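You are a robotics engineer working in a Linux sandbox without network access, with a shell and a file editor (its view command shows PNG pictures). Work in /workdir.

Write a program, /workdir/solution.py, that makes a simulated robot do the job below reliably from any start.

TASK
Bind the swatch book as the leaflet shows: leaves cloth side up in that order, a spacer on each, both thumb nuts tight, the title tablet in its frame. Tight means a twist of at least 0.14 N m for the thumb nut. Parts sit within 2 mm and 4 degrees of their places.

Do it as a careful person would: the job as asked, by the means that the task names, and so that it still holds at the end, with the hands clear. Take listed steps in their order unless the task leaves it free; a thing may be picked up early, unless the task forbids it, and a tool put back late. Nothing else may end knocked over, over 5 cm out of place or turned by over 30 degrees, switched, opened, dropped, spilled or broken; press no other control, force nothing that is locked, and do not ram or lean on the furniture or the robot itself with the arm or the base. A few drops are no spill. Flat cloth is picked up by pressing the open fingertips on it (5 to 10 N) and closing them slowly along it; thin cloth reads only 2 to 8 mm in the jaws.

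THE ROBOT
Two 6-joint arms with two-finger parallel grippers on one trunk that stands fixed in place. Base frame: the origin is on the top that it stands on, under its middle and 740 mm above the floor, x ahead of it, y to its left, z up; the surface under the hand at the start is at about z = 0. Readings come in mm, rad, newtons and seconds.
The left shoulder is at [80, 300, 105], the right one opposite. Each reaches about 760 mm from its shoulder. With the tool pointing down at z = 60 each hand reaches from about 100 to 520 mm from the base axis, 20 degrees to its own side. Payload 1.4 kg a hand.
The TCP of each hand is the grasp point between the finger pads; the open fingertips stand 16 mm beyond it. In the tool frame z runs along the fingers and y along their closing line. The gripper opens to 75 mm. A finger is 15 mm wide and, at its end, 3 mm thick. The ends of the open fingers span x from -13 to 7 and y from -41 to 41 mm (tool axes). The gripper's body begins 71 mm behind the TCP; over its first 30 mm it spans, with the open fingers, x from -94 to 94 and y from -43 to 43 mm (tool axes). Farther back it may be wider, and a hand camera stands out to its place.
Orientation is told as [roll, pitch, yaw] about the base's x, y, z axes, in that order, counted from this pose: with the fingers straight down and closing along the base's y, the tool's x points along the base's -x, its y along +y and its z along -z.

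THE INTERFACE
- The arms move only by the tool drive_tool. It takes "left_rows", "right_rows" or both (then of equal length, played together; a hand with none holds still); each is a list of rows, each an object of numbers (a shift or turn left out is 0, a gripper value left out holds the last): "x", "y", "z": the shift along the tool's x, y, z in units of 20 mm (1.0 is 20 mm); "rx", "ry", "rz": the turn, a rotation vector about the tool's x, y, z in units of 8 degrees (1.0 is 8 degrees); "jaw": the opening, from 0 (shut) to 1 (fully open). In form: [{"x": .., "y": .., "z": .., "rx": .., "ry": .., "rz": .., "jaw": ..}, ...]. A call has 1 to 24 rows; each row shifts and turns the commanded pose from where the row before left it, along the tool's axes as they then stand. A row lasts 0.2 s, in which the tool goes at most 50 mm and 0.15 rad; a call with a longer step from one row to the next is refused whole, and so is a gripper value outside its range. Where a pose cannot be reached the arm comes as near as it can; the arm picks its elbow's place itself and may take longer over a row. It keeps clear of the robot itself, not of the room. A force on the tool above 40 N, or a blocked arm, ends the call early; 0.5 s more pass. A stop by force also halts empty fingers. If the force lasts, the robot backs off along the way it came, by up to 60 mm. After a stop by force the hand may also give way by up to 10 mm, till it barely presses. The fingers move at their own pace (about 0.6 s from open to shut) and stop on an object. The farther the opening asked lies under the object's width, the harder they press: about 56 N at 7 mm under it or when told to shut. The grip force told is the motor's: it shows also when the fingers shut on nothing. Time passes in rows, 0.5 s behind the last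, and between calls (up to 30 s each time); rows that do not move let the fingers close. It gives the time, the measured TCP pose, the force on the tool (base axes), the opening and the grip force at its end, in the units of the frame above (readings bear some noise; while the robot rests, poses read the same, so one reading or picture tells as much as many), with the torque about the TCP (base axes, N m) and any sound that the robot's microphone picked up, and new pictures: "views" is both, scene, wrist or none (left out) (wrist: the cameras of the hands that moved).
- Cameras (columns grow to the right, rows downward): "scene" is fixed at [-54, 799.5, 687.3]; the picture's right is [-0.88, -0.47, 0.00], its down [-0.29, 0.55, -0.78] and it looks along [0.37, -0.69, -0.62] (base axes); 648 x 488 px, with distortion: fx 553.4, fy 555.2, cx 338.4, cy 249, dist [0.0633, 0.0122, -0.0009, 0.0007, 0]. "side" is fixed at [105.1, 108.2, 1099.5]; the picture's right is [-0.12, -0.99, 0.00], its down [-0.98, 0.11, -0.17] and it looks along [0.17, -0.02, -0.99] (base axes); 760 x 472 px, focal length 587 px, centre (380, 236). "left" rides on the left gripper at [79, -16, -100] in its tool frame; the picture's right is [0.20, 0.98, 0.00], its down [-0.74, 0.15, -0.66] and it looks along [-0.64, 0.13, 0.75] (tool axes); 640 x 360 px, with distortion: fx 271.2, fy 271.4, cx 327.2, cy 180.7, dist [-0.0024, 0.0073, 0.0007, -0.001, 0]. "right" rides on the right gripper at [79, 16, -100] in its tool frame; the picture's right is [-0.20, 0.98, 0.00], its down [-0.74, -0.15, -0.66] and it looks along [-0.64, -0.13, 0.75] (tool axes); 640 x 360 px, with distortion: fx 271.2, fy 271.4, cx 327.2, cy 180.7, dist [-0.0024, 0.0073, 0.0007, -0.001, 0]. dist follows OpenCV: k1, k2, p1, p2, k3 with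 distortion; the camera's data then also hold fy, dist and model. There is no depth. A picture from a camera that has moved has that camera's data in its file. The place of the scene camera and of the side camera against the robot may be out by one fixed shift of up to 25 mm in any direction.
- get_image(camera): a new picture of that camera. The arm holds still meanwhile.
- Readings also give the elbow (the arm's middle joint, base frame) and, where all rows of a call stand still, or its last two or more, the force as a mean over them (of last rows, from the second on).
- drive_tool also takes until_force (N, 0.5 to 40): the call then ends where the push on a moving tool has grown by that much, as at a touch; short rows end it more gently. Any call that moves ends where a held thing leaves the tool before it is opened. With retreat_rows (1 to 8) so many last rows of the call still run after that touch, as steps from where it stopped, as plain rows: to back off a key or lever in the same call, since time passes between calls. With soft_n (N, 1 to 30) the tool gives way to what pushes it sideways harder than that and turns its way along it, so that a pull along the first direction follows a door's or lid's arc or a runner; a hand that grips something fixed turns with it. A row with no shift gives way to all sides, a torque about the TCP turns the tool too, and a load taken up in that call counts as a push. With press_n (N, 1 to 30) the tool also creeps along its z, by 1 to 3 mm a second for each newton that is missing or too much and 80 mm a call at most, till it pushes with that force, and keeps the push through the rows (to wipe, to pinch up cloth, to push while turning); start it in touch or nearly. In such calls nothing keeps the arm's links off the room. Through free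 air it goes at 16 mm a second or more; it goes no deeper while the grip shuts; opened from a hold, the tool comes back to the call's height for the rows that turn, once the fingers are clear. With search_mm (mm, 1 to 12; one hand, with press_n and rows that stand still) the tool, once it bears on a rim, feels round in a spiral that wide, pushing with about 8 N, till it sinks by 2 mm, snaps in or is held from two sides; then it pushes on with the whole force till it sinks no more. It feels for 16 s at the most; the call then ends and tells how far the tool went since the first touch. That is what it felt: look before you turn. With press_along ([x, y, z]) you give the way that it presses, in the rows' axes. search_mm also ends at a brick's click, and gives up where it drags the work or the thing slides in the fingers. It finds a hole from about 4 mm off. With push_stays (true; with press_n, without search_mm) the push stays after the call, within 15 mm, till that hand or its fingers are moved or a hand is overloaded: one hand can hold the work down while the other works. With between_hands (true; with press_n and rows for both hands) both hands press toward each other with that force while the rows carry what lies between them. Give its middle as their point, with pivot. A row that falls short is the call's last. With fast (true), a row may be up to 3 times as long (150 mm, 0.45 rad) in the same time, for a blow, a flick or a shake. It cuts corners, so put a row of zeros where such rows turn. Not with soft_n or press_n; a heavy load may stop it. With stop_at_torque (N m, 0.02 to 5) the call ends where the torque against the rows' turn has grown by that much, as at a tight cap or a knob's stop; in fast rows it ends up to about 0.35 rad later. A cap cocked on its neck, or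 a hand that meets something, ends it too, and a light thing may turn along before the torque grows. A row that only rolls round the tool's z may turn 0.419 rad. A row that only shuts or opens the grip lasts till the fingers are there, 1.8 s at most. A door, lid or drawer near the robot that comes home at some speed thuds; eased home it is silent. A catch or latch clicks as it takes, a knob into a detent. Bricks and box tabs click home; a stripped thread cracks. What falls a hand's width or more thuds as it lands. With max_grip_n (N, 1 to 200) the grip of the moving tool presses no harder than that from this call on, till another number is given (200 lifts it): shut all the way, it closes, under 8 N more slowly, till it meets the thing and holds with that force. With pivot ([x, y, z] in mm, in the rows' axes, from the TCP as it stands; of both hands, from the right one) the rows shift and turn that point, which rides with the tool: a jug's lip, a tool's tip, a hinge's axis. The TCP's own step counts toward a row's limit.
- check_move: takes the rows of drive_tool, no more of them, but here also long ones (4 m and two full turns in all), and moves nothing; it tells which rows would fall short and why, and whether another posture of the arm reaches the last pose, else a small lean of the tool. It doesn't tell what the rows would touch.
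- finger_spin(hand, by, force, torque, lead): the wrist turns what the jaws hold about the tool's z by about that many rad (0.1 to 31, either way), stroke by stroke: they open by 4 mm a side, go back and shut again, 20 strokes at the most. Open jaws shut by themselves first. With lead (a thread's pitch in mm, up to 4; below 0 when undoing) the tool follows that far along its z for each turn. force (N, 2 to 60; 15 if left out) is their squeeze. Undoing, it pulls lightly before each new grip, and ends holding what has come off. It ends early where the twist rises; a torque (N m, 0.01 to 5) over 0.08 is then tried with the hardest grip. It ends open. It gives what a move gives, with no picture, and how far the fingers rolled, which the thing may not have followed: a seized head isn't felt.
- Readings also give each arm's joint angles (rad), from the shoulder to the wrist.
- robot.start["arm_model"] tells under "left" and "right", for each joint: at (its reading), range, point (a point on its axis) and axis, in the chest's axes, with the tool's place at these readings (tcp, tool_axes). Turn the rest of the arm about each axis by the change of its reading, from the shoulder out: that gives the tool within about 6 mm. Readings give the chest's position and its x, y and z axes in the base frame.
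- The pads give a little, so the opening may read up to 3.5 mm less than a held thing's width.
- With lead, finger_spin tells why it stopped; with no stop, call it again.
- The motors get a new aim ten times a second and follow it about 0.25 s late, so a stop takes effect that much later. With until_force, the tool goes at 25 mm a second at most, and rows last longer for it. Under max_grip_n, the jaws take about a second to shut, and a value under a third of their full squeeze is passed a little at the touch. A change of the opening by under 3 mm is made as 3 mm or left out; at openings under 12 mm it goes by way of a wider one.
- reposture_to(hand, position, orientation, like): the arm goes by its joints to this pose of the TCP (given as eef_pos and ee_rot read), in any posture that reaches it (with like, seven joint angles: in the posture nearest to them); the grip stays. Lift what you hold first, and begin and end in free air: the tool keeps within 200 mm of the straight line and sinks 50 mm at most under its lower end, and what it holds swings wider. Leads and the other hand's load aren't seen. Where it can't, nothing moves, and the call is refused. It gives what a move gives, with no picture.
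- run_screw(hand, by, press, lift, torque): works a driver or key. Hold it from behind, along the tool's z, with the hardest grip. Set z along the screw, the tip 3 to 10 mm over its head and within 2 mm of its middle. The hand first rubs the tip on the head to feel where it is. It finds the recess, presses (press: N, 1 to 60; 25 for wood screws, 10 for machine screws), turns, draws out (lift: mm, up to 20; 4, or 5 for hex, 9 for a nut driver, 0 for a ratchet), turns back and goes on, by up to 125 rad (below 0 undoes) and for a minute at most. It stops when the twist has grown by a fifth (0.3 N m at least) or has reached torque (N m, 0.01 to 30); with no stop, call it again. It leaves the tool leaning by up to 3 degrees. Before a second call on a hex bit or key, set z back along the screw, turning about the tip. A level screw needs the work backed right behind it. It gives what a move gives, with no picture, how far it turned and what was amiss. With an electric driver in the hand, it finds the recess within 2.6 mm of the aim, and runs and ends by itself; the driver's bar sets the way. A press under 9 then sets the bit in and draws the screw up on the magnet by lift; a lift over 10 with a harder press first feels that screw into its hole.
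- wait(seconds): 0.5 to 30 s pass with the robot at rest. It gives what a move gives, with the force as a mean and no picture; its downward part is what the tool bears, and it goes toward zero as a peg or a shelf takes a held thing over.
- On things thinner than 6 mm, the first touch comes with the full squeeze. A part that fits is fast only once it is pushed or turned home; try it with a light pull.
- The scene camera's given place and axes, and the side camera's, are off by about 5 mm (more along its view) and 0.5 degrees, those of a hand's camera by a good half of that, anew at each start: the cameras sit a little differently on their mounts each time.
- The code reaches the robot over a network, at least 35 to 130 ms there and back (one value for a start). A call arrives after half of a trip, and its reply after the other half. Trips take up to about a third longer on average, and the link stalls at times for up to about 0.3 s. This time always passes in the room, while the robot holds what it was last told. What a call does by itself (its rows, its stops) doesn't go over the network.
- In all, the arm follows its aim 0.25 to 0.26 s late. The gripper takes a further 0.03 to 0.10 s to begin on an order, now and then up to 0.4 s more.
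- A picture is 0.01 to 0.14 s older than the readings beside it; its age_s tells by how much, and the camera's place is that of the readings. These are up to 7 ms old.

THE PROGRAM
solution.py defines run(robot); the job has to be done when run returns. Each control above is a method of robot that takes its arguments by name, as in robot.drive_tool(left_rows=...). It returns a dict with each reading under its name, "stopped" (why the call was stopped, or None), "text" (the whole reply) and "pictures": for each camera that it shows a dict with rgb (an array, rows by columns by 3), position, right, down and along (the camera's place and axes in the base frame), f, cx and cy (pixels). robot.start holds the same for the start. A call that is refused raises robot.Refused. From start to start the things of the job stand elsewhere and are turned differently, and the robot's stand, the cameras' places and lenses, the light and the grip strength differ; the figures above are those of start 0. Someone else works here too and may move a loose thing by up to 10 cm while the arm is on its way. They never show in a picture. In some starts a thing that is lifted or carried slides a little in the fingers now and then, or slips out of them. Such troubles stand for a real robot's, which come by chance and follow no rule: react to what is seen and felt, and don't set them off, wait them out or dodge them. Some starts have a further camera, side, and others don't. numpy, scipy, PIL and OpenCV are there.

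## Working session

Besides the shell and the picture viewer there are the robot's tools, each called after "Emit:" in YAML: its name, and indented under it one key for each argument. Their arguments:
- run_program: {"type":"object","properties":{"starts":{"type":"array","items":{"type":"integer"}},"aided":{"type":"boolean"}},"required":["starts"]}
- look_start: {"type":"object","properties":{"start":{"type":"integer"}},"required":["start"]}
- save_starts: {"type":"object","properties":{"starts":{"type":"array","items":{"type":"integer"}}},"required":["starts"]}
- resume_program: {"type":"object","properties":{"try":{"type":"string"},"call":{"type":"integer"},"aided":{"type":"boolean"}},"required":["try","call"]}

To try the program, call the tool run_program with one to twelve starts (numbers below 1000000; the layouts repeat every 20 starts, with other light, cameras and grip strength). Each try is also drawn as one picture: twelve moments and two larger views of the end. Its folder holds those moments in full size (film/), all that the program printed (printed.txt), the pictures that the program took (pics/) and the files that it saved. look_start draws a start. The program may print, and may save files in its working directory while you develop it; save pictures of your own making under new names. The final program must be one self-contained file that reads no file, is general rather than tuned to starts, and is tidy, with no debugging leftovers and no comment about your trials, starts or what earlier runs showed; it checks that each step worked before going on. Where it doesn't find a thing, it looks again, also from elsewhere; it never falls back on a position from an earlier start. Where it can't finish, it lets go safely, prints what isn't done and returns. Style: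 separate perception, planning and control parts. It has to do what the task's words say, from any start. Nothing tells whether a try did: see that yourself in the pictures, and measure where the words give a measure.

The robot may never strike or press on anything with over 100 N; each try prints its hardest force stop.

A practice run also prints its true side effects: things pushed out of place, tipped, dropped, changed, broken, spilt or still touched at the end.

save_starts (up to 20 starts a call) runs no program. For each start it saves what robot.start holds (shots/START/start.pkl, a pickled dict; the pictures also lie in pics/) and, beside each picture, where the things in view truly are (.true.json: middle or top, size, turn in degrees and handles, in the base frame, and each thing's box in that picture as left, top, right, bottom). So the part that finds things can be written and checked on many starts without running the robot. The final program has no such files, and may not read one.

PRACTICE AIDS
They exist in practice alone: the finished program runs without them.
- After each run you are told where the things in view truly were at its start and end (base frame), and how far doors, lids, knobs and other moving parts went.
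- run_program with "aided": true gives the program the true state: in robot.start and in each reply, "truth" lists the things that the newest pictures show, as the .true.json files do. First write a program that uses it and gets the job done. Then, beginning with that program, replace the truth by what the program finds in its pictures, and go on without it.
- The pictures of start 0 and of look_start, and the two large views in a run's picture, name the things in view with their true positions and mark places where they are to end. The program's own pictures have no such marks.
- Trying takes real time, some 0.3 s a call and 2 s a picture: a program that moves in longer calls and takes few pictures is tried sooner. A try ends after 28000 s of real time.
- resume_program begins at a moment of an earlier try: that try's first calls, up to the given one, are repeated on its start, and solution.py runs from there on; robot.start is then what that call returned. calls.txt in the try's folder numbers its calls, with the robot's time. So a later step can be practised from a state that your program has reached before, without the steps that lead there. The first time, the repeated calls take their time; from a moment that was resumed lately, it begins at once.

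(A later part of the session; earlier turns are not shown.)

Emit:
run_program:
  starts: [23,21,57,20,22,25,27,29,30,34,38,43]
  aided: true

```text
start 23: the program ran to its end; ended at 1592 s after 977 calls; force stops 0; side effects: none; picture: runs/028_start23/film.png
truly, at the start (base frame, mm): red swatch leaf middle [410.0, -265.0, 17.0], turned 0.0 degrees; card spacer middle [255.0, 420.0, 16.0], turned -90.0 degrees; yellow swatch leaf middle [410.0, 255.0, 17.0], turned 0.0 degrees; card spacer middle [255.0, 310.0, 16.0], turned -90.0 degrees; green swatch leaf middle [410.0, -355.0, 17.0], turned 0.0 degrees; card spacer middle [255.0, 200.0, 16.0], turned -90.0 degrees; blue swatch leaf middle [410.0, 435.0, 17.0], turned 0.0 degrees; card spacer middle [255.0, -230.0, 16.0], turned -90.0 degrees; purple swatch leaf middle [410.0, 345.0, 17.0], turned 0.0 degrees; card spacer middle [255.0, -340.0, 16.0], turned -90.0 degrees; front cover middle [412.0, -175.0, 18.0], turned 0.0 degrees; title tablet middle [455.0, 120.0, 17.0], turned -90.0 degrees; thumb nut middle [467.0, 192.0, 13.0], turned -56.0 degrees; thumb nut middle [562.0, -287.0, 7.0], turned -133.0 degrees; binding board middle [370.0, 40.0, 7.0], turned -90.0 degrees; back cover middle [330.0, 38.0, 28.0], turned -90.0 degrees
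truly, at the end (base frame, mm): red swatch leaf middle [330.0, 40.0, 13.0], turned -90.0 degrees; card spacer middle [330.0, 97.0, 25.0], turned -90.0 degrees; yellow swatch leaf middle [331.0, 40.0, 18.0], turned -90.0 degrees; card spacer middle [331.0, 97.0, 14.0], turned -90.0 degrees; green swatch leaf middle [331.0, 40.0, 24.0], turned -90.0 degrees; card spacer middle [331.0, 97.0, 19.0], turned -90.0 degrees; blue swatch leaf middle [331.0, 40.0, 29.0], turned -90.0 degrees; card spacer middle [330.0, 97.0, 30.0], turned -90.0 degrees; purple swatch leaf middle [330.0, 40.0, 35.0], turned -90.0 degrees; card spacer middle [330.0, 97.0, 36.0], turned -90.0 degrees; front cover middle [331.0, 37.0, 41.0], turned -89.0 degrees; title tablet middle [332.0, -4.0, 44.0], turned -89.0 degrees; thumb nut middle [330.0, 121.0, 49.0], turned -176.0 degrees; thumb nut middle [330.0, 73.0, 49.0], turned 99.0 degrees; back cover middle [330.0, 38.0, 28.0], turned -90.0 degrees; binding board middle [370.0, 40.0, 7.0], turned -90.0 degrees
solution.py:2040: UserWarning: Gimbal lock detected. Setting third angle to zero since it is not possible to uniquely determine all angles.
  def g(self,*a,**k): return after(f,self,*a,**k)
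Trying again: the nut slipped out of the fingers.
Trying again: the nut slipped out of the fingers.
Trying again: the nut is not where it was.
END 977 t 1591.6 cpu 263

start 21: the program ran to its end; ended at 1389 s after 850 calls; force stops 0; side effects: none; picture: runs/028_start21/film.png
truly, at the start (base frame, mm): red swatch leaf middle [410.0, -315.0, 17.0], turned 0.0 degrees; card spacer middle [255.0, 370.0, 16.0], turned -90.0 degrees; yellow swatch leaf middle [410.0, 205.0, 17.0], turned 0.0 degrees; card spacer middle [255.0, 260.0, 16.0], turned -90.0 degrees; green swatch leaf middle [410.0, -405.0, 17.0], turned 0.0 degrees; card spacer middle [255.0, 150.0, 16.0], turned -90.0 degrees; blue swatch leaf middle [410.0, 385.0, 17.0], turned 0.0 degrees; card spacer middle [255.0, -280.0, 16.0], turned -90.0 degrees; purple swatch leaf middle [410.0, 295.0, 17.0], turned 0.0 degrees; card spacer middle [255.0, -390.0, 16.0], turned -90.0 degrees; front cover middle [412.0, -225.0, 18.0], turned 0.0 degrees; title tablet middle [455.0, 70.0, 17.0], turned -90.0 degrees; thumb nut middle [405.0, 113.0, 13.0], turned 116.0 degrees; thumb nut middle [220.0, -100.0, 13.0], turned -71.0 degrees; binding board middle [370.0, -10.0, 7.0], turned -90.0 degrees; back cover middle [330.0, -12.0, 28.0], turned -90.0 degrees
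truly, at the end (base frame, mm): red swatch leaf middle [330.0, -10.0, 13.0], turned -91.0 degrees; card spacer middle [330.0, 47.0, 19.0], turned -91.0 degrees; yellow swatch leaf middle [329.0, -10.0, 18.0], turned -91.0 degrees; card spacer middle [331.0, 47.0, 14.0], turned -91.0 degrees; green swatch leaf middle [330.0, -10.0, 24.0], turned -90.0 degrees; card spacer middle [330.0, 47.0, 25.0], turned -90.0 degrees; blue swatch leaf middle [330.0, -10.0, 29.0], turned -90.0 degrees; card spacer middle [330.0, 47.0, 30.0], turned -90.0 degrees; purple swatch leaf middle [330.0, -10.0, 35.0], turned -90.0 degrees; card spacer middle [330.0, 47.0, 36.0], turned -90.0 degrees; front cover middle [330.0, -12.0, 41.0], turned -90.0 degrees; title tablet middle [330.0, -54.0, 44.0], turned -90.0 degrees; thumb nut middle [330.0, 71.0, 49.0], turned 44.0 degrees; thumb nut middle [330.0, 23.0, 49.0], turned -145.0 degrees; back cover middle [330.0, -12.0, 28.0], turned -90.0 degrees; binding board middle [370.0, -10.0, 7.0], turned -90.0 degrees
END 850 t 1388.5 cpu 299

start 57: the program ran to its end; ended at 1317 s after 838 calls; force stops 0; side effects: none; picture: runs/028_start57/film.png
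truly, at the start (base frame, mm): red swatch leaf middle [410.0, -265.0, 17.0], turned 0.0 degrees; card spacer middle [255.0, 420.0, 16.0], turned -90.0 degrees; yellow swatch leaf middle [410.0, 255.0, 17.0], turned 0.0 degrees; card spacer middle [255.0, 310.0, 16.0], turned -90.0 degrees; green swatch leaf middle [410.0, -355.0, 17.0], turned 0.0 degrees; card spacer middle [255.0, 200.0, 16.0], turned -90.0 degrees; blue swatch leaf middle [410.0, 435.0, 17.0], turned 0.0 degrees; card spacer middle [255.0, -230.0, 16.0], turned -90.0 degrees; purple swatch leaf middle [410.0, 345.0, 17.0], turned 0.0 degrees; card spacer middle [255.0, -340.0, 16.0], turned -90.0 degrees; front cover middle [412.0, -175.0, 18.0], turned 0.0 degrees; title tablet middle [455.0, 120.0, 17.0], turned -90.0 degrees; thumb nut middle [272.0, 125.0, 13.0], turned -130.0 degrees; thumb nut middle [226.0, -124.0, 13.0], turned -109.0 degrees; binding board middle [370.0, 40.0, 7.0], turned -90.0 degrees; back cover middle [330.0, 38.0, 28.0], turned -90.0 degrees
truly, at the end (base frame, mm): red swatch leaf middle [331.0, 41.0, 13.0], turned -90.0 degrees; card spacer middle [331.0, 99.0, 25.0], turned -90.0 degrees; yellow swatch leaf middle [331.0, 41.0, 18.0], turned -90.0 degrees; card spacer middle [331.0, 98.0, 14.0], turned -90.0 degrees; green swatch leaf middle [331.0, 41.0, 24.0], turned -90.0 degrees; card spacer middle [331.0, 98.0, 19.0], turned -90.0 degrees; blue swatch leaf middle [331.0, 41.0, 29.0], turned -90.0 degrees; card spacer middle [331.0, 98.0, 30.0], turned -90.0 degrees; purple swatch leaf middle [331.0, 41.0, 35.0], turned -90.0 degrees; card spacer middle [331.0, 98.0, 36.0], turned -90.0 degrees; front cover middle [331.0, 39.0, 41.0], turned -90.0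 degrees; title tablet middle [331.0, -3.0, 44.0], turned -90.0 degrees; thumb nut middle [331.0, 122.0, 49.0], turned -51.0 degrees; thumb nut middle [331.0, 74.0, 49.0], turned 145.0 degrees; back cover middle [330.0, 39.0, 28.0], turned -90.0 degrees; binding board middle [370.0, 41.0, 7.0], turned -90.0 degrees
END 838 t 1317.2 cpu 239

start 20: the program ran to its end; ended at 1349 s after 856 calls; force stops 0; side effects: none; picture: runs/028_start20/film.png
truly, at the start (base frame, mm): red swatch leaf middle [410.0, -215.0, 17.0], turned 0.0 degrees; card spacer middle [255.0, 470.0, 16.0], turned -90.0 degrees; yellow swatch leaf middle [410.0, 305.0, 17.0], turned 0.0 degrees; card spacer middle [255.0, 360.0, 16.0], turned -90.0 degrees; green swatch leaf middle [410.0, -305.0, 17.0], turned 0.0 degrees; card spacer middle [255.0, 250.0, 16.0], turned -90.0 degrees; blue swatch leaf middle [410.0, 485.0, 17.0], turned 0.0 degrees; card spacer middle [255.0, -180.0, 16.0], turned -90.0 degrees; purple swatch leaf middle [410.0, 395.0, 17.0], turned 0.0 degrees; card spacer middle [255.0, -290.0, 16.0], turned -90.0 degrees; front cover middle [412.0, -125.0, 18.0], turned 0.0 degrees; title tablet middle [455.0, 170.0, 17.0], turned -90.0 degrees; thumb nut middle [472.0, 90.0, 13.0], turned 7.0 degrees; thumb nut middle [391.0, 118.0, 13.0], turned 172.0 degrees; binding board middle [370.0, 90.0, 7.0], turned -90.0 degrees; back cover middle [330.0, 88.0, 28.0], turned -90.0 degrees
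truly, at the end (base frame, mm): red swatch leaf middle [331.0, 90.0, 13.0], turned -90.0 degrees; card spacer middle [331.0, 147.0, 25.0], turned -90.0 degrees; yellow swatch leaf middle [330.0, 90.0, 18.0], turned -91.0 degrees; card spacer middle [331.0, 147.0, 19.0], turned -91.0 degrees; green swatch leaf middle [331.0, 90.0, 24.0], turned -90.0 degrees; card spacer middle [331.0, 147.0, 14.0], turned -90.0 degrees; blue swatch leaf middle [330.0, 90.0, 29.0], turned -90.0 degrees; card spacer middle [331.0, 147.0, 30.0], turned -90.0 degrees; purple swatch leaf middle [331.0, 90.0, 35.0], turned -90.0 degrees; card spacer middle [331.0, 147.0, 36.0], turned -90.0 degrees; front cover middle [330.0, 88.0, 41.0], turned -90.0 degrees; title tablet middle [330.0, 46.0, 44.0], turned -90.0 degrees; thumb nut middle [331.0, 123.0, 49.0], turned -155.0 degrees; thumb nut middle [331.0, 171.0, 49.0], turned 109.0 degrees; back cover middle [331.0, 88.0, 28.0], turned -90.0 degrees; binding board middle [370.0, 90.0, 7.0], turned -90.0 degrees
END 856 t 1348.8 cpu 234

start 22: the program ran to its end; ended at 1359 s after 886 calls; force stops 0; side effects: none; picture: runs/028_start22/film.png
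truly, at the start (base frame, mm): red swatch leaf middle [410.0, -215.0, 17.0], turned 0.0 degrees; card spacer middle [255.0, 470.0, 16.0], turned -90.0 degrees; yellow swatch leaf middle [410.0, 305.0, 17.0], turned 0.0 degrees; card spacer middle [255.0, 360.0, 16.0], turned -90.0 degrees; green swatch leaf middle [410.0, -305.0, 17.0], turned 0.0 degrees; card spacer middle [255.0, 250.0, 16.0], turned -90.0 degrees; blue swatch leaf middle [410.0, 485.0, 17.0], turned 0.0 degrees; card spacer middle [255.0, -180.0, 16.0], turned -90.0 degrees; purple swatch leaf middle [410.0, 395.0, 17.0], turned 0.0 degrees; card spacer middle [255.0, -290.0, 16.0], turned -90.0 degrees; front cover middle [412.0, -125.0, 18.0], turned 0.0 degrees; title tablet middle [455.0, 170.0, 17.0], turned -90.0 degrees; thumb nut middle [272.0, 45.0, 13.0], turned 175.0 degrees; thumb nut middle [239.0, -64.0, 13.0], turned -173.0 degrees; binding board middle [370.0, 90.0, 7.0], turned -90.0 degrees; back cover middle [330.0, 88.0, 28.0], turned -90.0 degrees
truly, at the end (base frame, mm): red swatch leaf middle [330.0, 90.0, 13.0], turned -91.0 degrees; card spacer middle [330.0, 147.0, 25.0], turned -90.0 degrees; yellow swatch leaf middle [329.0, 90.0, 18.0], turned -91.0 degrees; card spacer middle [331.0, 147.0, 19.0], turned -91.0 degrees; green swatch leaf middle [330.0, 90.0, 24.0], turned -90.0 degrees; card spacer middle [331.0, 147.0, 14.0], turned -91.0 degrees; blue swatch leaf middle [330.0, 90.0, 29.0], turned -90.0 degrees; card spacer middle [330.0, 147.0, 30.0], turned -90.0 degrees; purple swatch leaf middle [330.0, 90.0, 35.0], turned -90.0 degrees; card spacer middle [330.0, 147.0, 36.0], turned -90.0 degrees; front cover middle [330.0, 88.0, 41.0], turned -90.0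 degrees; title tablet middle [330.0, 47.0, 44.0], turned -90.0 degrees; thumb nut middle [330.0, 171.0, 49.0], turned -101.0 degrees; thumb nut middle [330.0, 123.0, 49.0], turned -49.0 degrees; back cover middle [330.0, 88.0, 28.0], turned -90.0 degrees; binding board middle [370.0, 90.0, 7.0], turned -90.0 degrees
Trying again: the purple leaf slipped out of the fingers.
Trying again: the front cover slipped out of the fingers.
Trying again: the nut is not where it was.
END 886 t 1359.1 cpu 229

start 25: the program ran to its end; ended at 1274 s after 833 calls; force stops 0; side effects: none; picture: runs/028_start25/film.png
truly, at the start (base frame, mm): red swatch leaf middle [410.0, -215.0, 17.0], turned 0.0 degrees; card spacer middle [255.0, 470.0, 16.0], turned -90.0 degrees; yellow swatch leaf middle [410.0, 305.0, 17.0], turned 0.0 degrees; card spacer middle [255.0, 360.0, 16.0], turned -90.0 degrees; green swatch leaf middle [410.0, -305.0, 17.0], turned 0.0 degrees; card spacer middle [255.0, 250.0, 16.0], turned -90.0 degrees; blue swatch leaf middle [410.0, 485.0, 17.0], turned 0.0 degrees; card spacer middle [255.0, -180.0, 16.0], turned -90.0 degrees; purple swatch leaf middle [410.0, 395.0, 17.0], turned 0.0 degrees; card spacer middle [255.0, -290.0, 16.0], turned -90.0 degrees; front cover middle [412.0, -125.0, 18.0], turned 0.0 degrees; title tablet middle [455.0, 170.0, 17.0], turned -90.0 degrees; thumb nut middle [297.0, -57.0, 13.0], turned 152.0 degrees; thumb nut middle [210.0, 134.0, 13.0], turned 125.0 degrees; binding board middle [370.0, 90.0, 7.0], turned -90.0 degrees; back cover middle [330.0, 88.0, 28.0], turned -90.0 degrees
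truly, at the end (base frame, mm): red swatch leaf middle [331.0, 92.0, 13.0], turned -90.0 degrees; card spacer middle [331.0, 148.0, 25.0], turned -89.0 degrees; yellow swatch leaf middle [331.0, 92.0, 18.0], turned -90.0 degrees; card spacer middle [331.0, 148.0, 19.0], turned -90.0 degrees; green swatch leaf middle [331.0, 91.0, 24.0], turned -89.0 degrees; card spacer middle [331.0, 149.0, 14.0], turned -90.0 degrees; blue swatch leaf middle [331.0, 91.0, 29.0], turned -89.0 degrees; card spacer middle [330.0, 148.0, 30.0], turned -90.0 degrees; purple swatch leaf middle [331.0, 91.0, 35.0], turned -90.0 degrees; card spacer middle [330.0, 148.0, 36.0], turned -90.0 degrees; front cover middle [330.0, 89.0, 41.0], turned -91.0 degrees; title tablet middle [329.0, 47.0, 44.0], turned -91.0 degrees; thumb nut middle [331.0, 124.0, 49.0], turned 61.0 degrees; thumb nut middle [331.0, 172.0, 49.0], turned 74.0 degrees; back cover middle [331.0, 89.0, 28.0], turned -90.0 degrees; binding board middle [370.0, 91.0, 7.0], turned -90.0 degrees
END 833 t 1274.3 cpu 226

start 27: the program ran to its end; ended at 1360 s after 857 calls; force stops 0; side effects: none; picture: runs/028_start27/film.png
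truly, at the start (base frame, mm): red swatch leaf middle [410.0, -265.0, 17.0], turned 0.0 degrees; card spacer middle [255.0, 420.0, 16.0], turned -90.0 degrees; yellow swatch leaf middle [410.0, 255.0, 17.0], turned 0.0 degrees; card spacer middle [255.0, 310.0, 16.0], turned -90.0 degrees; green swatch leaf middle [410.0, -355.0, 17.0], turned 0.0 degrees; card spacer middle [255.0, 200.0, 16.0], turned -90.0 degrees; blue swatch leaf middle [410.0, 435.0, 17.0], turned 0.0 degrees; card spacer middle [255.0, -230.0, 16.0], turned -90.0 degrees; purple swatch leaf middle [410.0, 345.0, 17.0], turned 0.0 degrees; card spacer middle [255.0, -340.0, 16.0], turned -90.0 degrees; front cover middle [412.0, -175.0, 18.0], turned 0.0 degrees; title tablet middle [455.0, 120.0, 17.0], turned -90.0 degrees; thumb nut middle [432.0, -48.0, 13.0], turned -41.0 degrees; thumb nut middle [227.0, 63.0, 13.0], turned -133.0 degrees; binding board middle [370.0, 40.0, 7.0], turned -90.0 degrees; back cover middle [330.0, 38.0, 28.0], turned -90.0 degrees
truly, at the end (base frame, mm): red swatch leaf middle [330.0, 41.0, 13.0], turned -91.0 degrees; card spacer middle [330.0, 97.0, 25.0], turned -90.0 degrees; yellow swatch leaf middle [330.0, 41.0, 18.0], turned -91.0 degrees; card spacer middle [330.0, 98.0, 14.0], turned -91.0 degrees; green swatch leaf middle [330.0, 40.0, 24.0], turned -90.0 degrees; card spacer middle [331.0, 98.0, 19.0], turned -91.0 degrees; blue swatch leaf middle [331.0, 41.0, 29.0], turned -90.0 degrees; card spacer middle [330.0, 98.0, 30.0], turned -90.0 degrees; purple swatch leaf middle [330.0, 41.0, 35.0], turned -91.0 degrees; card spacer middle [330.0, 97.0, 36.0], turned -90.0 degrees; front cover middle [330.0, 38.0, 41.0], turned -91.0 degrees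; title tablet middle [329.0, -3.0, 44.0], turned -90.0 degrees; thumb nut middle [330.0, 74.0, 49.0], turned 153.0 degrees; thumb nut middle [331.0, 122.0, 49.0], turned 160.0 degrees; back cover middle [330.0, 39.0, 28.0], turned -90.0 degrees; binding board middle [370.0, 40.0, 7.0], turned -90.0 degrees
END 857 t 1359.8 cpu 232

start 29: the program ran to its end; ended at 1266 s after 792 calls; force stops 0; side effects: none; picture: runs/028_start29/film.png
truly, at the start (base frame, mm): red swatch leaf middle [410.0, -265.0, 17.0], turned 0.0 degrees; card spacer middle [255.0, 420.0, 16.0], turned -90.0 degrees; yellow swatch leaf middle [410.0, 255.0, 17.0], turned 0.0 degrees; card spacer middle [255.0, 310.0, 16.0], turned -90.0 degrees; green swatch leaf middle [410.0, -355.0, 17.0], turned 0.0 degrees; card spacer middle [255.0, 200.0, 16.0], turned -90.0 degrees; blue swatch leaf middle [410.0, 435.0, 17.0], turned 0.0 degrees; card spacer middle [255.0, -230.0, 16.0], turned -90.0 degrees; purple swatch leaf middle [410.0, 345.0, 17.0], turned 0.0 degrees; card spacer middle [255.0, -340.0, 16.0], turned -90.0 degrees; front cover middle [412.0, -175.0, 18.0], turned 0.0 degrees; title tablet middle [455.0, 120.0, 17.0], turned -90.0 degrees; thumb nut middle [399.0, 41.0, 13.0], turned -128.0 degrees; thumb nut middle [408.0, -35.0, 13.0], turned 135.0 degrees; binding board middle [370.0, 40.0, 7.0], turned -90.0 degrees; back cover middle [330.0, 38.0, 28.0], turned -90.0 degrees
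truly, at the end (base frame, mm): red swatch leaf middle [331.0, 41.0, 13.0], turned -90.0 degrees; card spacer middle [331.0, 97.0, 25.0], turned -90.0 degrees; yellow swatch leaf middle [331.0, 41.0, 18.0], turned -90.0 degrees; green swatch leaf middle [331.0, 40.0, 24.0], turned -90.0 degrees; card spacer middle [331.0, 98.0, 19.0], turned -90.0 degrees; blue swatch leaf middle [331.0, 41.0, 29.0], turned -91.0 degrees; card spacer middle [331.0, 98.0, 30.0], turned -90.0 degrees; purple swatch leaf middle [331.0, 40.0, 35.0], turned -90.0 degrees; card spacer middle [331.0, 98.0, 36.0], turned -90.0 degrees; front cover middle [330.0, 39.0, 41.0], turned -90.0 degrees; title tablet middle [330.0, -3.0, 44.0], turned -91.0 degrees; thumb nut middle [331.0, 121.0, 49.0], turned 144.0 degrees; thumb nut middle [331.0, 73.0, 49.0], turned -24.0 degrees; back cover middle [331.0, 38.0, 28.0], turned -90.0 degrees; binding board middle [371.0, 40.0, 7.0], turned -90.0 degrees
END 792 t 1266.3 cpu 221

start 30: the program ran to its end; ended at 1292 s after 793 calls; force stops 0; side effects: none; picture: runs/028_start30/film.png
truly, at the start (base frame, mm): red swatch leaf middle [410.0, -265.0, 17.0], turned 0.0 degrees; card spacer middle [255.0, 420.0, 16.0], turned -90.0 degrees; yellow swatch leaf middle [410.0, 255.0, 17.0], turned 0.0 degrees; card spacer middle [255.0, 310.0, 16.0], turned -90.0 degrees; green swatch leaf middle [410.0, -355.0, 17.0], turned 0.0 degrees; card spacer middle [255.0, 200.0, 16.0], turned -90.0 degrees; blue swatch leaf middle [410.0, 435.0, 17.0], turned 0.0 degrees; card spacer middle [255.0, -230.0, 16.0], turned -90.0 degrees; purple swatch leaf middle [410.0, 345.0, 17.0], turned 0.0 degrees; card spacer middle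 [255.0, -340.0, 16.0], turned -90.0 degrees; front cover middle [412.0, -175.0, 18.0], turned 0.0 degrees; title tablet middle [455.0, 120.0, 17.0], turned -90.0 degrees; thumb nut middle [197.0, -131.0, 8.0], turned 89.0 degrees; thumb nut middle [360.0, 198.0, 13.0], turned -102.0 degrees; binding board middle [370.0, 40.0, 7.0], turned -90.0 degrees; back cover middle [330.0, 38.0, 28.0], turned -90.0 degrees
truly, at the end (base frame, mm): red swatch leaf middle [330.0, 40.0, 13.0], turned -91.0 degrees; card spacer middle [331.0, 98.0, 25.0], turned -90.0 degrees; yellow swatch leaf middle [331.0, 40.0, 18.0], turned -90.0 degrees; card spacer middle [331.0, 97.0, 14.0], turned -90.0 degrees; green swatch leaf middle [331.0, 40.0, 24.0], turned -90.0 degrees; card spacer middle [331.0, 98.0, 19.0], turned -91.0 degrees; blue swatch leaf middle [330.0, 41.0, 29.0], turned -91.0 degrees; card spacer middle [331.0, 98.0, 30.0], turned -90.0 degrees; purple swatch leaf middle [331.0, 40.0, 35.0], turned -90.0 degrees; card spacer middle [331.0, 98.0, 36.0], turned -90.0 degrees; front cover middle [331.0, 39.0, 41.0], turned -90.0 degrees; title tablet middle [330.0, -3.0, 44.0], turned -90.0 degrees; thumb nut middle [331.0, 73.0, 49.0], turned -71.0 degrees; thumb nut middle [331.0, 121.0, 49.0], turned -161.0 degrees; back cover middle [331.0, 38.0, 28.0], turned -90.0 degrees; binding board middle [371.0, 40.0, 7.0], turned -90.0 degrees
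END 793 t 1291.5 cpu 222

start 34: the program ran to its end; ended at 1341 s after 860 calls; force stops 0; side effects: none; picture: runs/028_start34/film.png
truly, at the start (base frame, mm): red swatch leaf middle [410.0, -315.0, 17.0], turned 0.0 degrees; card spacer middle [255.0, 370.0, 16.0], turned -90.0 degrees; yellow swatch leaf middle [410.0, 205.0, 17.0], turned 0.0 degrees; card spacer middle [255.0, 260.0, 16.0], turned -90.0 degrees; green swatch leaf middle [410.0, -405.0, 17.0], turned 0.0 degrees; card spacer middle [255.0, 150.0, 16.0], turned -90.0 degrees; blue swatch leaf middle [410.0, 385.0, 17.0], turned 0.0 degrees; card spacer middle [255.0, -280.0, 16.0], turned -90.0 degrees; purple swatch leaf middle [410.0, 295.0, 17.0], turned 0.0 degrees; card spacer middle [255.0, -390.0, 16.0], turned -90.0 degrees; front cover middle [412.0, -225.0, 18.0], turned 0.0 degrees; title tablet middle [455.0, 70.0, 17.0], turned -90.0 degrees; thumb nut middle [317.0, 135.0, 13.0], turned 92.0 degrees; thumb nut middle [505.0, 96.0, 13.0], turned 127.0 degrees; binding board middle [370.0, -10.0, 7.0], turned -90.0 degrees; back cover middle [330.0, -12.0, 28.0], turned -90.0 degrees
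truly, at the end (base frame, mm): red swatch leaf middle [331.0, -7.0, 15.0], turned -89.0 degrees; card spacer middle [330.0, 49.0, 22.0], turned -90.0 degrees; yellow swatch leaf middle [331.0, -8.0, 20.0], turned -90.0 degrees; card spacer middle [330.0, 50.0, 17.0], turned -90.0 degrees; green swatch leaf middle [331.0, -8.0, 25.0], turned -90.0 degrees; card spacer middle [330.0, 49.0, 28.0], turned -90.0 degrees; blue swatch leaf middle [330.0, -8.0, 31.0], turned -90.0 degrees; card spacer middle [330.0, 49.0, 33.0], turned -91.0 degrees; purple swatch leaf middle [329.0, -8.0, 36.0], turned -91.0 degrees; card spacer middle [330.0, 49.0, 39.0], turned -91.0 degrees; front cover middle [329.0, -11.0, 43.0], turned -91.0 degrees; title tablet middle [328.0, -53.0, 45.0], turned -91.0 degrees; thumb nut middle [331.0, 73.0, 53.0], turned 41.0 degrees; thumb nut middle [330.0, 25.0, 52.0], turned -29.0 degrees; back cover middle [330.0, -10.0, 30.0], turned -90.0 degrees; binding board middle [370.0, -10.0, 7.0], turned -90.0 degrees
Trying again: the nut is not where it was.
Trying again: the tablet sits askew in the fingers.
END 860 t 1341.0 cpu 282

start 38: the program ran to its end; ended at 1498 s after 987 calls; force stops 0; side effects: none; picture: runs/028_start38/film.png
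truly, at the start (base frame, mm): red swatch leaf middle [410.0, -265.0, 17.0], turned 0.0 degrees; card spacer middle [255.0, 420.0, 16.0], turned -90.0 degrees; yellow swatch leaf middle [410.0, 255.0, 17.0], turned 0.0 degrees; card spacer middle [255.0, 310.0, 16.0], turned -90.0 degrees; green swatch leaf middle [410.0, -355.0, 17.0], turned 0.0 degrees; card spacer middle [255.0, 200.0, 16.0], turned -90.0 degrees; blue swatch leaf middle [410.0, 435.0, 17.0], turned 0.0 degrees; card spacer middle [255.0, -230.0, 16.0], turned -90.0 degrees; purple swatch leaf middle [410.0, 345.0, 17.0], turned 0.0 degrees; card spacer middle [255.0, -340.0, 16.0], turned -90.0 degrees; front cover middle [412.0, -175.0, 18.0], turned 0.0 degrees; title tablet middle [455.0, 120.0, 17.0], turned -90.0 degrees; thumb nut middle [453.0, -114.0, 13.0], turned -173.0 degrees; thumb nut middle [480.0, -38.0, 13.0], turned 86.0 degrees; binding board middle [370.0, 40.0, 7.0], turned -90.0 degrees; back cover middle [330.0, 38.0, 28.0], turned -90.0 degrees
truly, at the end (base frame, mm): red swatch leaf middle [331.0, 41.0, 13.0], turned -90.0 degrees; card spacer middle [331.0, 98.0, 25.0], turned -90.0 degrees; yellow swatch leaf middle [331.0, 41.0, 18.0], turned -90.0 degrees; green swatch leaf middle [331.0, 41.0, 24.0], turned -90.0 degrees; card spacer middle [331.0, 98.0, 19.0], turned -91.0 degrees; blue swatch leaf middle [330.0, 41.0, 29.0], turned -91.0 degrees; card spacer middle [331.0, 98.0, 30.0], turned -91.0 degrees; purple swatch leaf middle [330.0, 41.0, 35.0], turned -91.0 degrees; card spacer middle [331.0, 98.0, 36.0], turned -90.0 degrees; front cover middle [331.0, 39.0, 41.0], turned -90.0 degrees; title tablet middle [331.0, -3.0, 44.0], turned -90.0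 degrees; thumb nut middle [331.0, 74.0, 49.0], turned 27.0 degrees; thumb nut middle [331.0, 122.0, 49.0], turned 158.0 degrees; back cover middle [330.0, 39.0, 28.0], turned -90.0 degrees; binding board middle [370.0, 41.0, 7.0], turned -90.0 degrees
Trying again: the nut is not where it was.
Trying again: the nut did not go on.
END 987 t 1498.2 cpu 241

start 43: the program ran to its end; ended at 1363 s after 888 calls; force stops 0; side effects: none; picture: runs/028_start43/film.png
truly, at the start (base frame, mm): red swatch leaf middle [410.0, -265.0, 17.0], turned 0.0 degrees; card spacer middle [255.0, 420.0, 16.0], turned -90.0 degrees; yellow swatch leaf middle [410.0, 255.0, 17.0], turned 0.0 degrees; card spacer middle [255.0, 310.0, 16.0], turned -90.0 degrees; green swatch leaf middle [410.0, -355.0, 17.0], turned 0.0 degrees; card spacer middle [255.0, 200.0, 16.0], turned -90.0 degrees; blue swatch leaf middle [410.0, 435.0, 17.0], turned 0.0 degrees; card spacer middle [255.0, -230.0, 16.0], turned -90.0 degrees; purple swatch leaf middle [410.0, 345.0, 17.0], turned 0.0 degrees; card spacer middle [255.0, -340.0, 16.0], turned -90.0 degrees; front cover middle [412.0, -175.0, 18.0], turned 0.0 degrees; title tablet middle [455.0, 120.0, 17.0], turned -90.0 degrees; thumb nut middle [467.0, 192.0, 13.0], turned -56.0 degrees; thumb nut middle [562.0, -287.0, 7.0], turned -133.0 degrees; binding board middle [370.0, 40.0, 7.0], turned -90.0 degrees; back cover middle [330.0, 38.0, 28.0], turned -90.0 degrees
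truly, at the end (base frame, mm): red swatch leaf middle [331.0, 41.0, 13.0], turned -90.0 degrees; card spacer middle [331.0, 98.0, 25.0], turned -91.0 degrees; yellow swatch leaf middle [330.0, 41.0, 18.0], turned -91.0 degrees; green swatch leaf middle [330.0, 41.0, 24.0], turned -91.0 degrees; card spacer middle [331.0, 98.0, 19.0], turned -91.0 degrees; blue swatch leaf middle [331.0, 41.0, 29.0], turned -91.0 degrees; card spacer middle [331.0, 98.0, 30.0], turned -91.0 degrees; purple swatch leaf middle [330.0, 41.0, 35.0], turned -91.0 degrees; card spacer middle [331.0, 98.0, 36.0], turned -91.0 degrees; front cover middle [330.0, 39.0, 41.0], turned -90.0 degrees; title tablet middle [330.0, -4.0, 44.0], turned -90.0 degrees; thumb nut middle [331.0, 122.0, 49.0], turned -178.0 degrees; thumb nut middle [331.0, 74.0, 49.0], turned 125.0 degrees; back cover middle [330.0, 39.0, 28.0], turned -90.0 degrees; binding board middle [370.0, 41.0, 7.0], turned -90.0 degrees
solution.py:2040: UserWarning: Gimbal lock detected. Setting third angle to zero since it is not possible to uniquely determine all angles.
  def g(self,*a,**k): return after(f,self,*a,**k)
END 888 t 1362.8 cpu 237
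```

```bash
cd /workdir; for d in runs/028_*; do echo "== $d"; grep -E "PRESS [0-9]+ nut" $d/log.txt | sed -E 's/ +/ /g; s/PRESS //; s/nut //' | awk '{print}' | cut -c1-110 | head -22; done
```

```text
== runs/028_start20
 553 (0, 4) [ 1.5 4.7 -0.4 -0. -0.2 -0.1] tool xy [-1.5 4.6] [[333.0, 176.0, 57.0]]
 560 (0, 0) [ 0.9 -0.5 -2.1 0. -0.5 0. ] tool xy [-0.6 -0.7] [[330.0, 171.0, 55.0]]
 715 (0, 4) [-0.5 5.2 -1.5 0.2 0.1 0.2] tool xy [0.4 4.8] [[332.0, 129.0, 57.0]]
 722 (0, 0) [ 0.3 -0.3 -2. -0.3 -0.3 -0.1] tool xy [-0.2 -0.1] [[330.0, 123.0, 55.0]]
== runs/028_start21
 572 (0, 4) [ 0.8 3.6 -0.1 0. -0.3 -0. ] tool xy [-0.8 3.6] [[333.0, 74.0, 57.0]]
 579 (0, 0) [ 0.8 -0.5 -2.2 -0.2 -0.3 0.2] tool xy [-0.7 -0.6] [[330.0, 71.0, 55.0]]
 699 (0, 4) [ 0.6 5.3 -3.2 0.1 -0.3 0.1] tool xy [-0.4 5.1] [[333.0, 29.0, 57.0]]
 706 (0, 0) [ 0.1 1.4 -0.7 0.2 -0. 0.1] tool xy [-0.1 0.8] [[331.0, 26.0, 57.0]]
 713 (0.9, 0) [-0.8 1.1 -0.7 0.1 -0.2 0.1] tool xy [0.9 0.7] [[330.0, 26.0, 57.0]]
 720 (-0.9, 0) [ 1.5 -0.8 -2. 0.1 -0.5 0.1] tool xy [-1.4 -0.7] [[331.0, 23.0, 56.0]]
== runs/028_start22
 556 (0, 4) [ 2.7 -4.5 -1. -0.3 0.1 0.2] tool xy [0.1 5. ] [[332.0, 177.0, 57.0]]
 563 (0, 0) [-0.5 0.3 -2. -0.1 0.3 0.2] tool xy [-0.2 -0.6] [[330.0, 172.0, 55.0]]
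 709 (0, 4) [ 0.2 -4.4 -0.2 -0.2 0.5 -0.1] tool xy [0.3 4.4] [[333.0, 128.0, 57.0]]
 716 (0, 0) [ 0.5 -1.1 -0.8 -0.2 0.1 0.3] tool xy [0.4 0.6] [[330.0, 126.0, 57.0]]
 723 (0.9, 0) [-0.8 1.3 -1.5 0. 0.5 -0.2] tool xy [-0.5 -1.4] [[330.0, 123.0, 55.0]]
== runs/028_start23
 582 (0, 4) [-3.1 2.1 0.1 0. -0.4 0.1] tool xy [-0.2 4. ] [[333.0, 125.0, 57.0]]
 589 (0, 0) [ 0.8 -0.8 -2.2 -0.1 -0.2 -0.1] tool xy [ 0.3 -1. ] [[330.0, 122.0, 55.0]]
 826 (0, 4) [-2.3 3.8 -1.4 -0. 0. -0.1] tool xy [-0. 4.4] [[333.0, 78.0, 57.0]]
 833 (0, 0) [ 0.6 -0.8 -1.8 -0.3 -0.2 0. ] tool xy [-0. -1.2] [[330.0, 74.0, 56.0]]
== runs/028_start25
 572 (0, 4) [-0.3 3.4 -1.6 0.1 -0. -0. ] tool xy [0.2 3.6] [[330.0, 175.0, 57.0]]
 579 (0, 0) [ 1.9 0.9 -0.7 0.1 -0.5 0.2] tool xy [-1.7 0.5] [[332.0, 172.0, 57.0]]
 586 (0.9, 0) [ 1.3 -0.6 -1.9 -0.1 -0.9 -0.1] tool xy [-0.9 -0.2] [[331.0, 171.0, 56.0]]
 717 (0, 4) [-1.1 4.2 -0.8 0.2 -0.2 -0.1] tool xy [-1.1 4.4] [[333.0, 127.0, 57.0]]
 724 (0, 0) [ 0.7 0.1 -1.9 -0.1 -0.3 0.2] tool xy [-0.5 -0.4] [[330.0, 124.0, 55.0]]
== runs/028_start27
 579 (0, 4) [-0.4 5. -0.8 0.1 0.1 -0.2] tool xy [0.3 5. ] [[333.0, 126.0, 57.0]]
 586 (0, 0) [ 0.6 -0.5 -2. -0.3 -0.5 0.2] tool xy [-0.4 -0.4] [[331.0, 121.0, 55.0]]
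 747 (0, 4) [ 0.1 5.1 -1.7 0.3 -0. -0. ] tool xy [-0.2 4.9] [[333.0, 79.0, 57.0]]
 754 (0, 0) [ 0.6 -0.6 -1.8 -0.3 -0.2 0. ] tool xy [-0.5 -0.5] [[331.0, 74.0, 56.0]]
== runs/028_start29
 521 (0, 4) [-0.2 3.7 -1.6 0.1 -0.1 -0.2] tool xy [-1.6 3.6] [[333.0, 124.0, 57.0]]
 528 (0, 0) [ 0.6 -0.7 -2.3 -0.3 -0.4 0.1] tool xy [-0.1 -0.8] [[331.0, 121.0, 55.0]]
 669 (0, 4) [ 1.2 4.9 -2. 0.1 -0.5 0. ] tool xy [-1.1 4.8] [[334.0, 77.0, 57.0]]
 676 (0, 0) [ 0.1 -1.1 -1.9 -0.4 0.1 0. ] tool xy [-0.1 -1.1] [[331.0, 73.0, 55.0]]
== runs/028_start30
 515 (0, 4) [ 1. 3.7 -1.3 0. -0.2 -0.2] tool xy [-0.9 3.8] [[333.0, 124.0, 57.0]]
 522 (0, 0) [ 0.6 -0.2 -2. 0. -0. -0. ] tool xy [-0.7 -0.6] [[331.0, 121.0, 55.0]]
 663 (0, 4) [ 1.1 4.9 -0.4 -0. -0.1 0.3] tool xy [-1. 4.5] [[335.0, 77.0, 57.0]]
 670 (0, 0) [ 0.9 -0.7 -2. 0.1 -0.4 -0.2] tool xy [-0.7 -0.8] [[331.0, 73.0, 55.0]]
== runs/028_start34
 573 (0, 4) [-0.6 2.2 -0.6 -0.1 -0.5 0. ] tool xy [0.7 2.6] [[331.0, 74.0, 57.0]]
 580 (0, 0) [-0.2 1.4 -0.9 0.2 0.2 0.1] tool xy [-0.1 0.8] [[331.0, 74.0, 57.0]]
 587 (0.9, 0) [ 2.2 -1. -2.6 -0.2 -0.4 -0.1] tool xy [-2. -1.1] [[330.0, 71.0, 55.0]]
 701 (0, 4) [-2.7 0.2 -0.9 0.1 0.1 0. ] tool xy [-0.3 3.1] [[333.0, 73.0, 53.0], [334.0, 27.0, 60.0]]
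 708 (0, 0) [-0.9 0.7 -0.9 0.1 0. 0.2] tool xy [-0.7 0.6] [[333.0, 73.0, 53.0], [333.0, 26.0, 60.0]]
 715 (0.9, 0) [ 0.6 0.4 -1.8 0.3 0. -0. ] tool xy [-0.3 -0.5] [[333.0, 74.0, 53.0], [332.0, 26.0, 58.0]]
== runs/028_start38
 597 (0, 4) [ 1.9 4. -1.3 0.1 -0.4 -0.3] tool xy [-1.7 4. ] [[334.0, 124.0, 57.0]]
 604 (0, 0) [ 0.8 -0.3 -0.9 -0.3 -0.3 0.2] tool xy [-0.7 -0.4] [[331.0, 121.0, 56.0]]
 611 (0.9, 0) [ 0.3 -1.3 -1.1 -0.2 -0.5 0. ] tool xy [ 0. -1.5] [[330.0, 121.0, 55.0]]
 618 (-0.9, 0) [ 0.4 -0.4 -1. 0. -0.1 -0. ] tool xy [-0.5 -0.1] [[331.0, 122.0, 55.0]]
 625 (0, 0.8) [ 0.2 -0.2 -0.5 -0.1 -0.2 -0. ] tool xy [-0.1 0.4] [[331.0, 122.0, 56.0]]
 632 (0, -0.8) [ 0.1 -0.5 -1. -0.1 -0.4 0.1] tool xy [ 0. -0.4] [[330.0, 122.0, 55.0]]
 639 (1.9, 0) [-0.2 -0.5 -0.8 -0.2 -0.8 -0.2] tool xy [ 0.6 -0.2] [[330.0, 122.0, 56.0]]
 646 (-1.9, 0) [ 2.9 -0.7 0.3 -0. -0.3 0.2] tool xy [-2.8 -0.9] [[333.0, 120.0, 57.0]]
 690 (0, 4) [ 1.5 3.7 0. -0. -0.3 -0. ] tool xy [-1.4 3.6] [[335.0, 124.0, 57.0]]
 697 (0, 0) [ 0.1 -0.1 -2. -0.3 -0.2 0.2] tool xy [ 0.1 -0.1] [[331.0, 122.0, 55.0]]
 856 (0, 4) [ 0.4 4.1 -2.3 -0.1 0.2 0.1] tool xy [-0.5 4. ] [[333.0, 78.0, 57.0]]
 863 (0, 0) [ 0. 1.2 -0.7 -0. -0.4 0.2] tool xy [0.1 0.9] [[332.0, 76.0, 57.0]]
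 870 (0.9, 0) [-0.1 -1. -1.6 -0.3 -0.4 0.1] tool xy [ 0.3 -1. ] [[331.0, 74.0, 56.0]]
== runs/028_start43
 571 (0, 4) [-3.1 1.8 0. 0.3 -0.3 -0.1] tool xy [0.1 3.7] [[333.0, 125.0, 57.0]]
 578 (0, 0) [ 1.3 -1.2 -2.1 -0.1 -0.5 0.4] tool xy [ 0.5 -1.4] [[330.0, 122.0, 55.0]]
 748 (0, 4) [ 0.1 3.9 -1.4 -0.1 -0.4 -0.1] tool xy [-0. 3.9] [[333.0, 78.0, 57.0]]
 755 (0, 0) [ 0.3 -1.9 -1.4 -0.4 0.1 0.2] tool xy [-0.4 -1.8] [[330.0, 74.0, 56.0]]
 762 (0.9, 0) [-1.5 0.3 -0.5 0.2 -0.4 -0.1] tool xy [1.6 0.1] [[330.0, 76.0, 57.0]]
 769 (-0.9, 0) [ 1. -1.1 -1.8 -0.1 -0.1 0.3] tool xy [-1. -0.9] [[331.0, 74.0, 55.0]]
== runs/028_start57
 544 (0, 4) [ 2. -4.3 -0.5 -0. 0.3 -0. ] tool xy [-0.4 4.7] [[333.0, 125.0, 57.0]]
 551 (0, 0) [-1.1 -0.9 -2.4 -0.3 0.6 0.1] tool xy [-1.1 -0.1] [[331.0, 122.0, 55.0]]
 677 (0, 4) [-0.7 4.9 -2.9 -0.1 -0.3 0.2] tool xy [-1.8 4.5] [[333.0, 77.0, 57.0]]
 684 (0, 0) [ 1. 0.2 -1.9 -0.2 -0.5 0.3] tool xy [-0.7 -0.3] [[331.0, 73.0, 55.0]]
```

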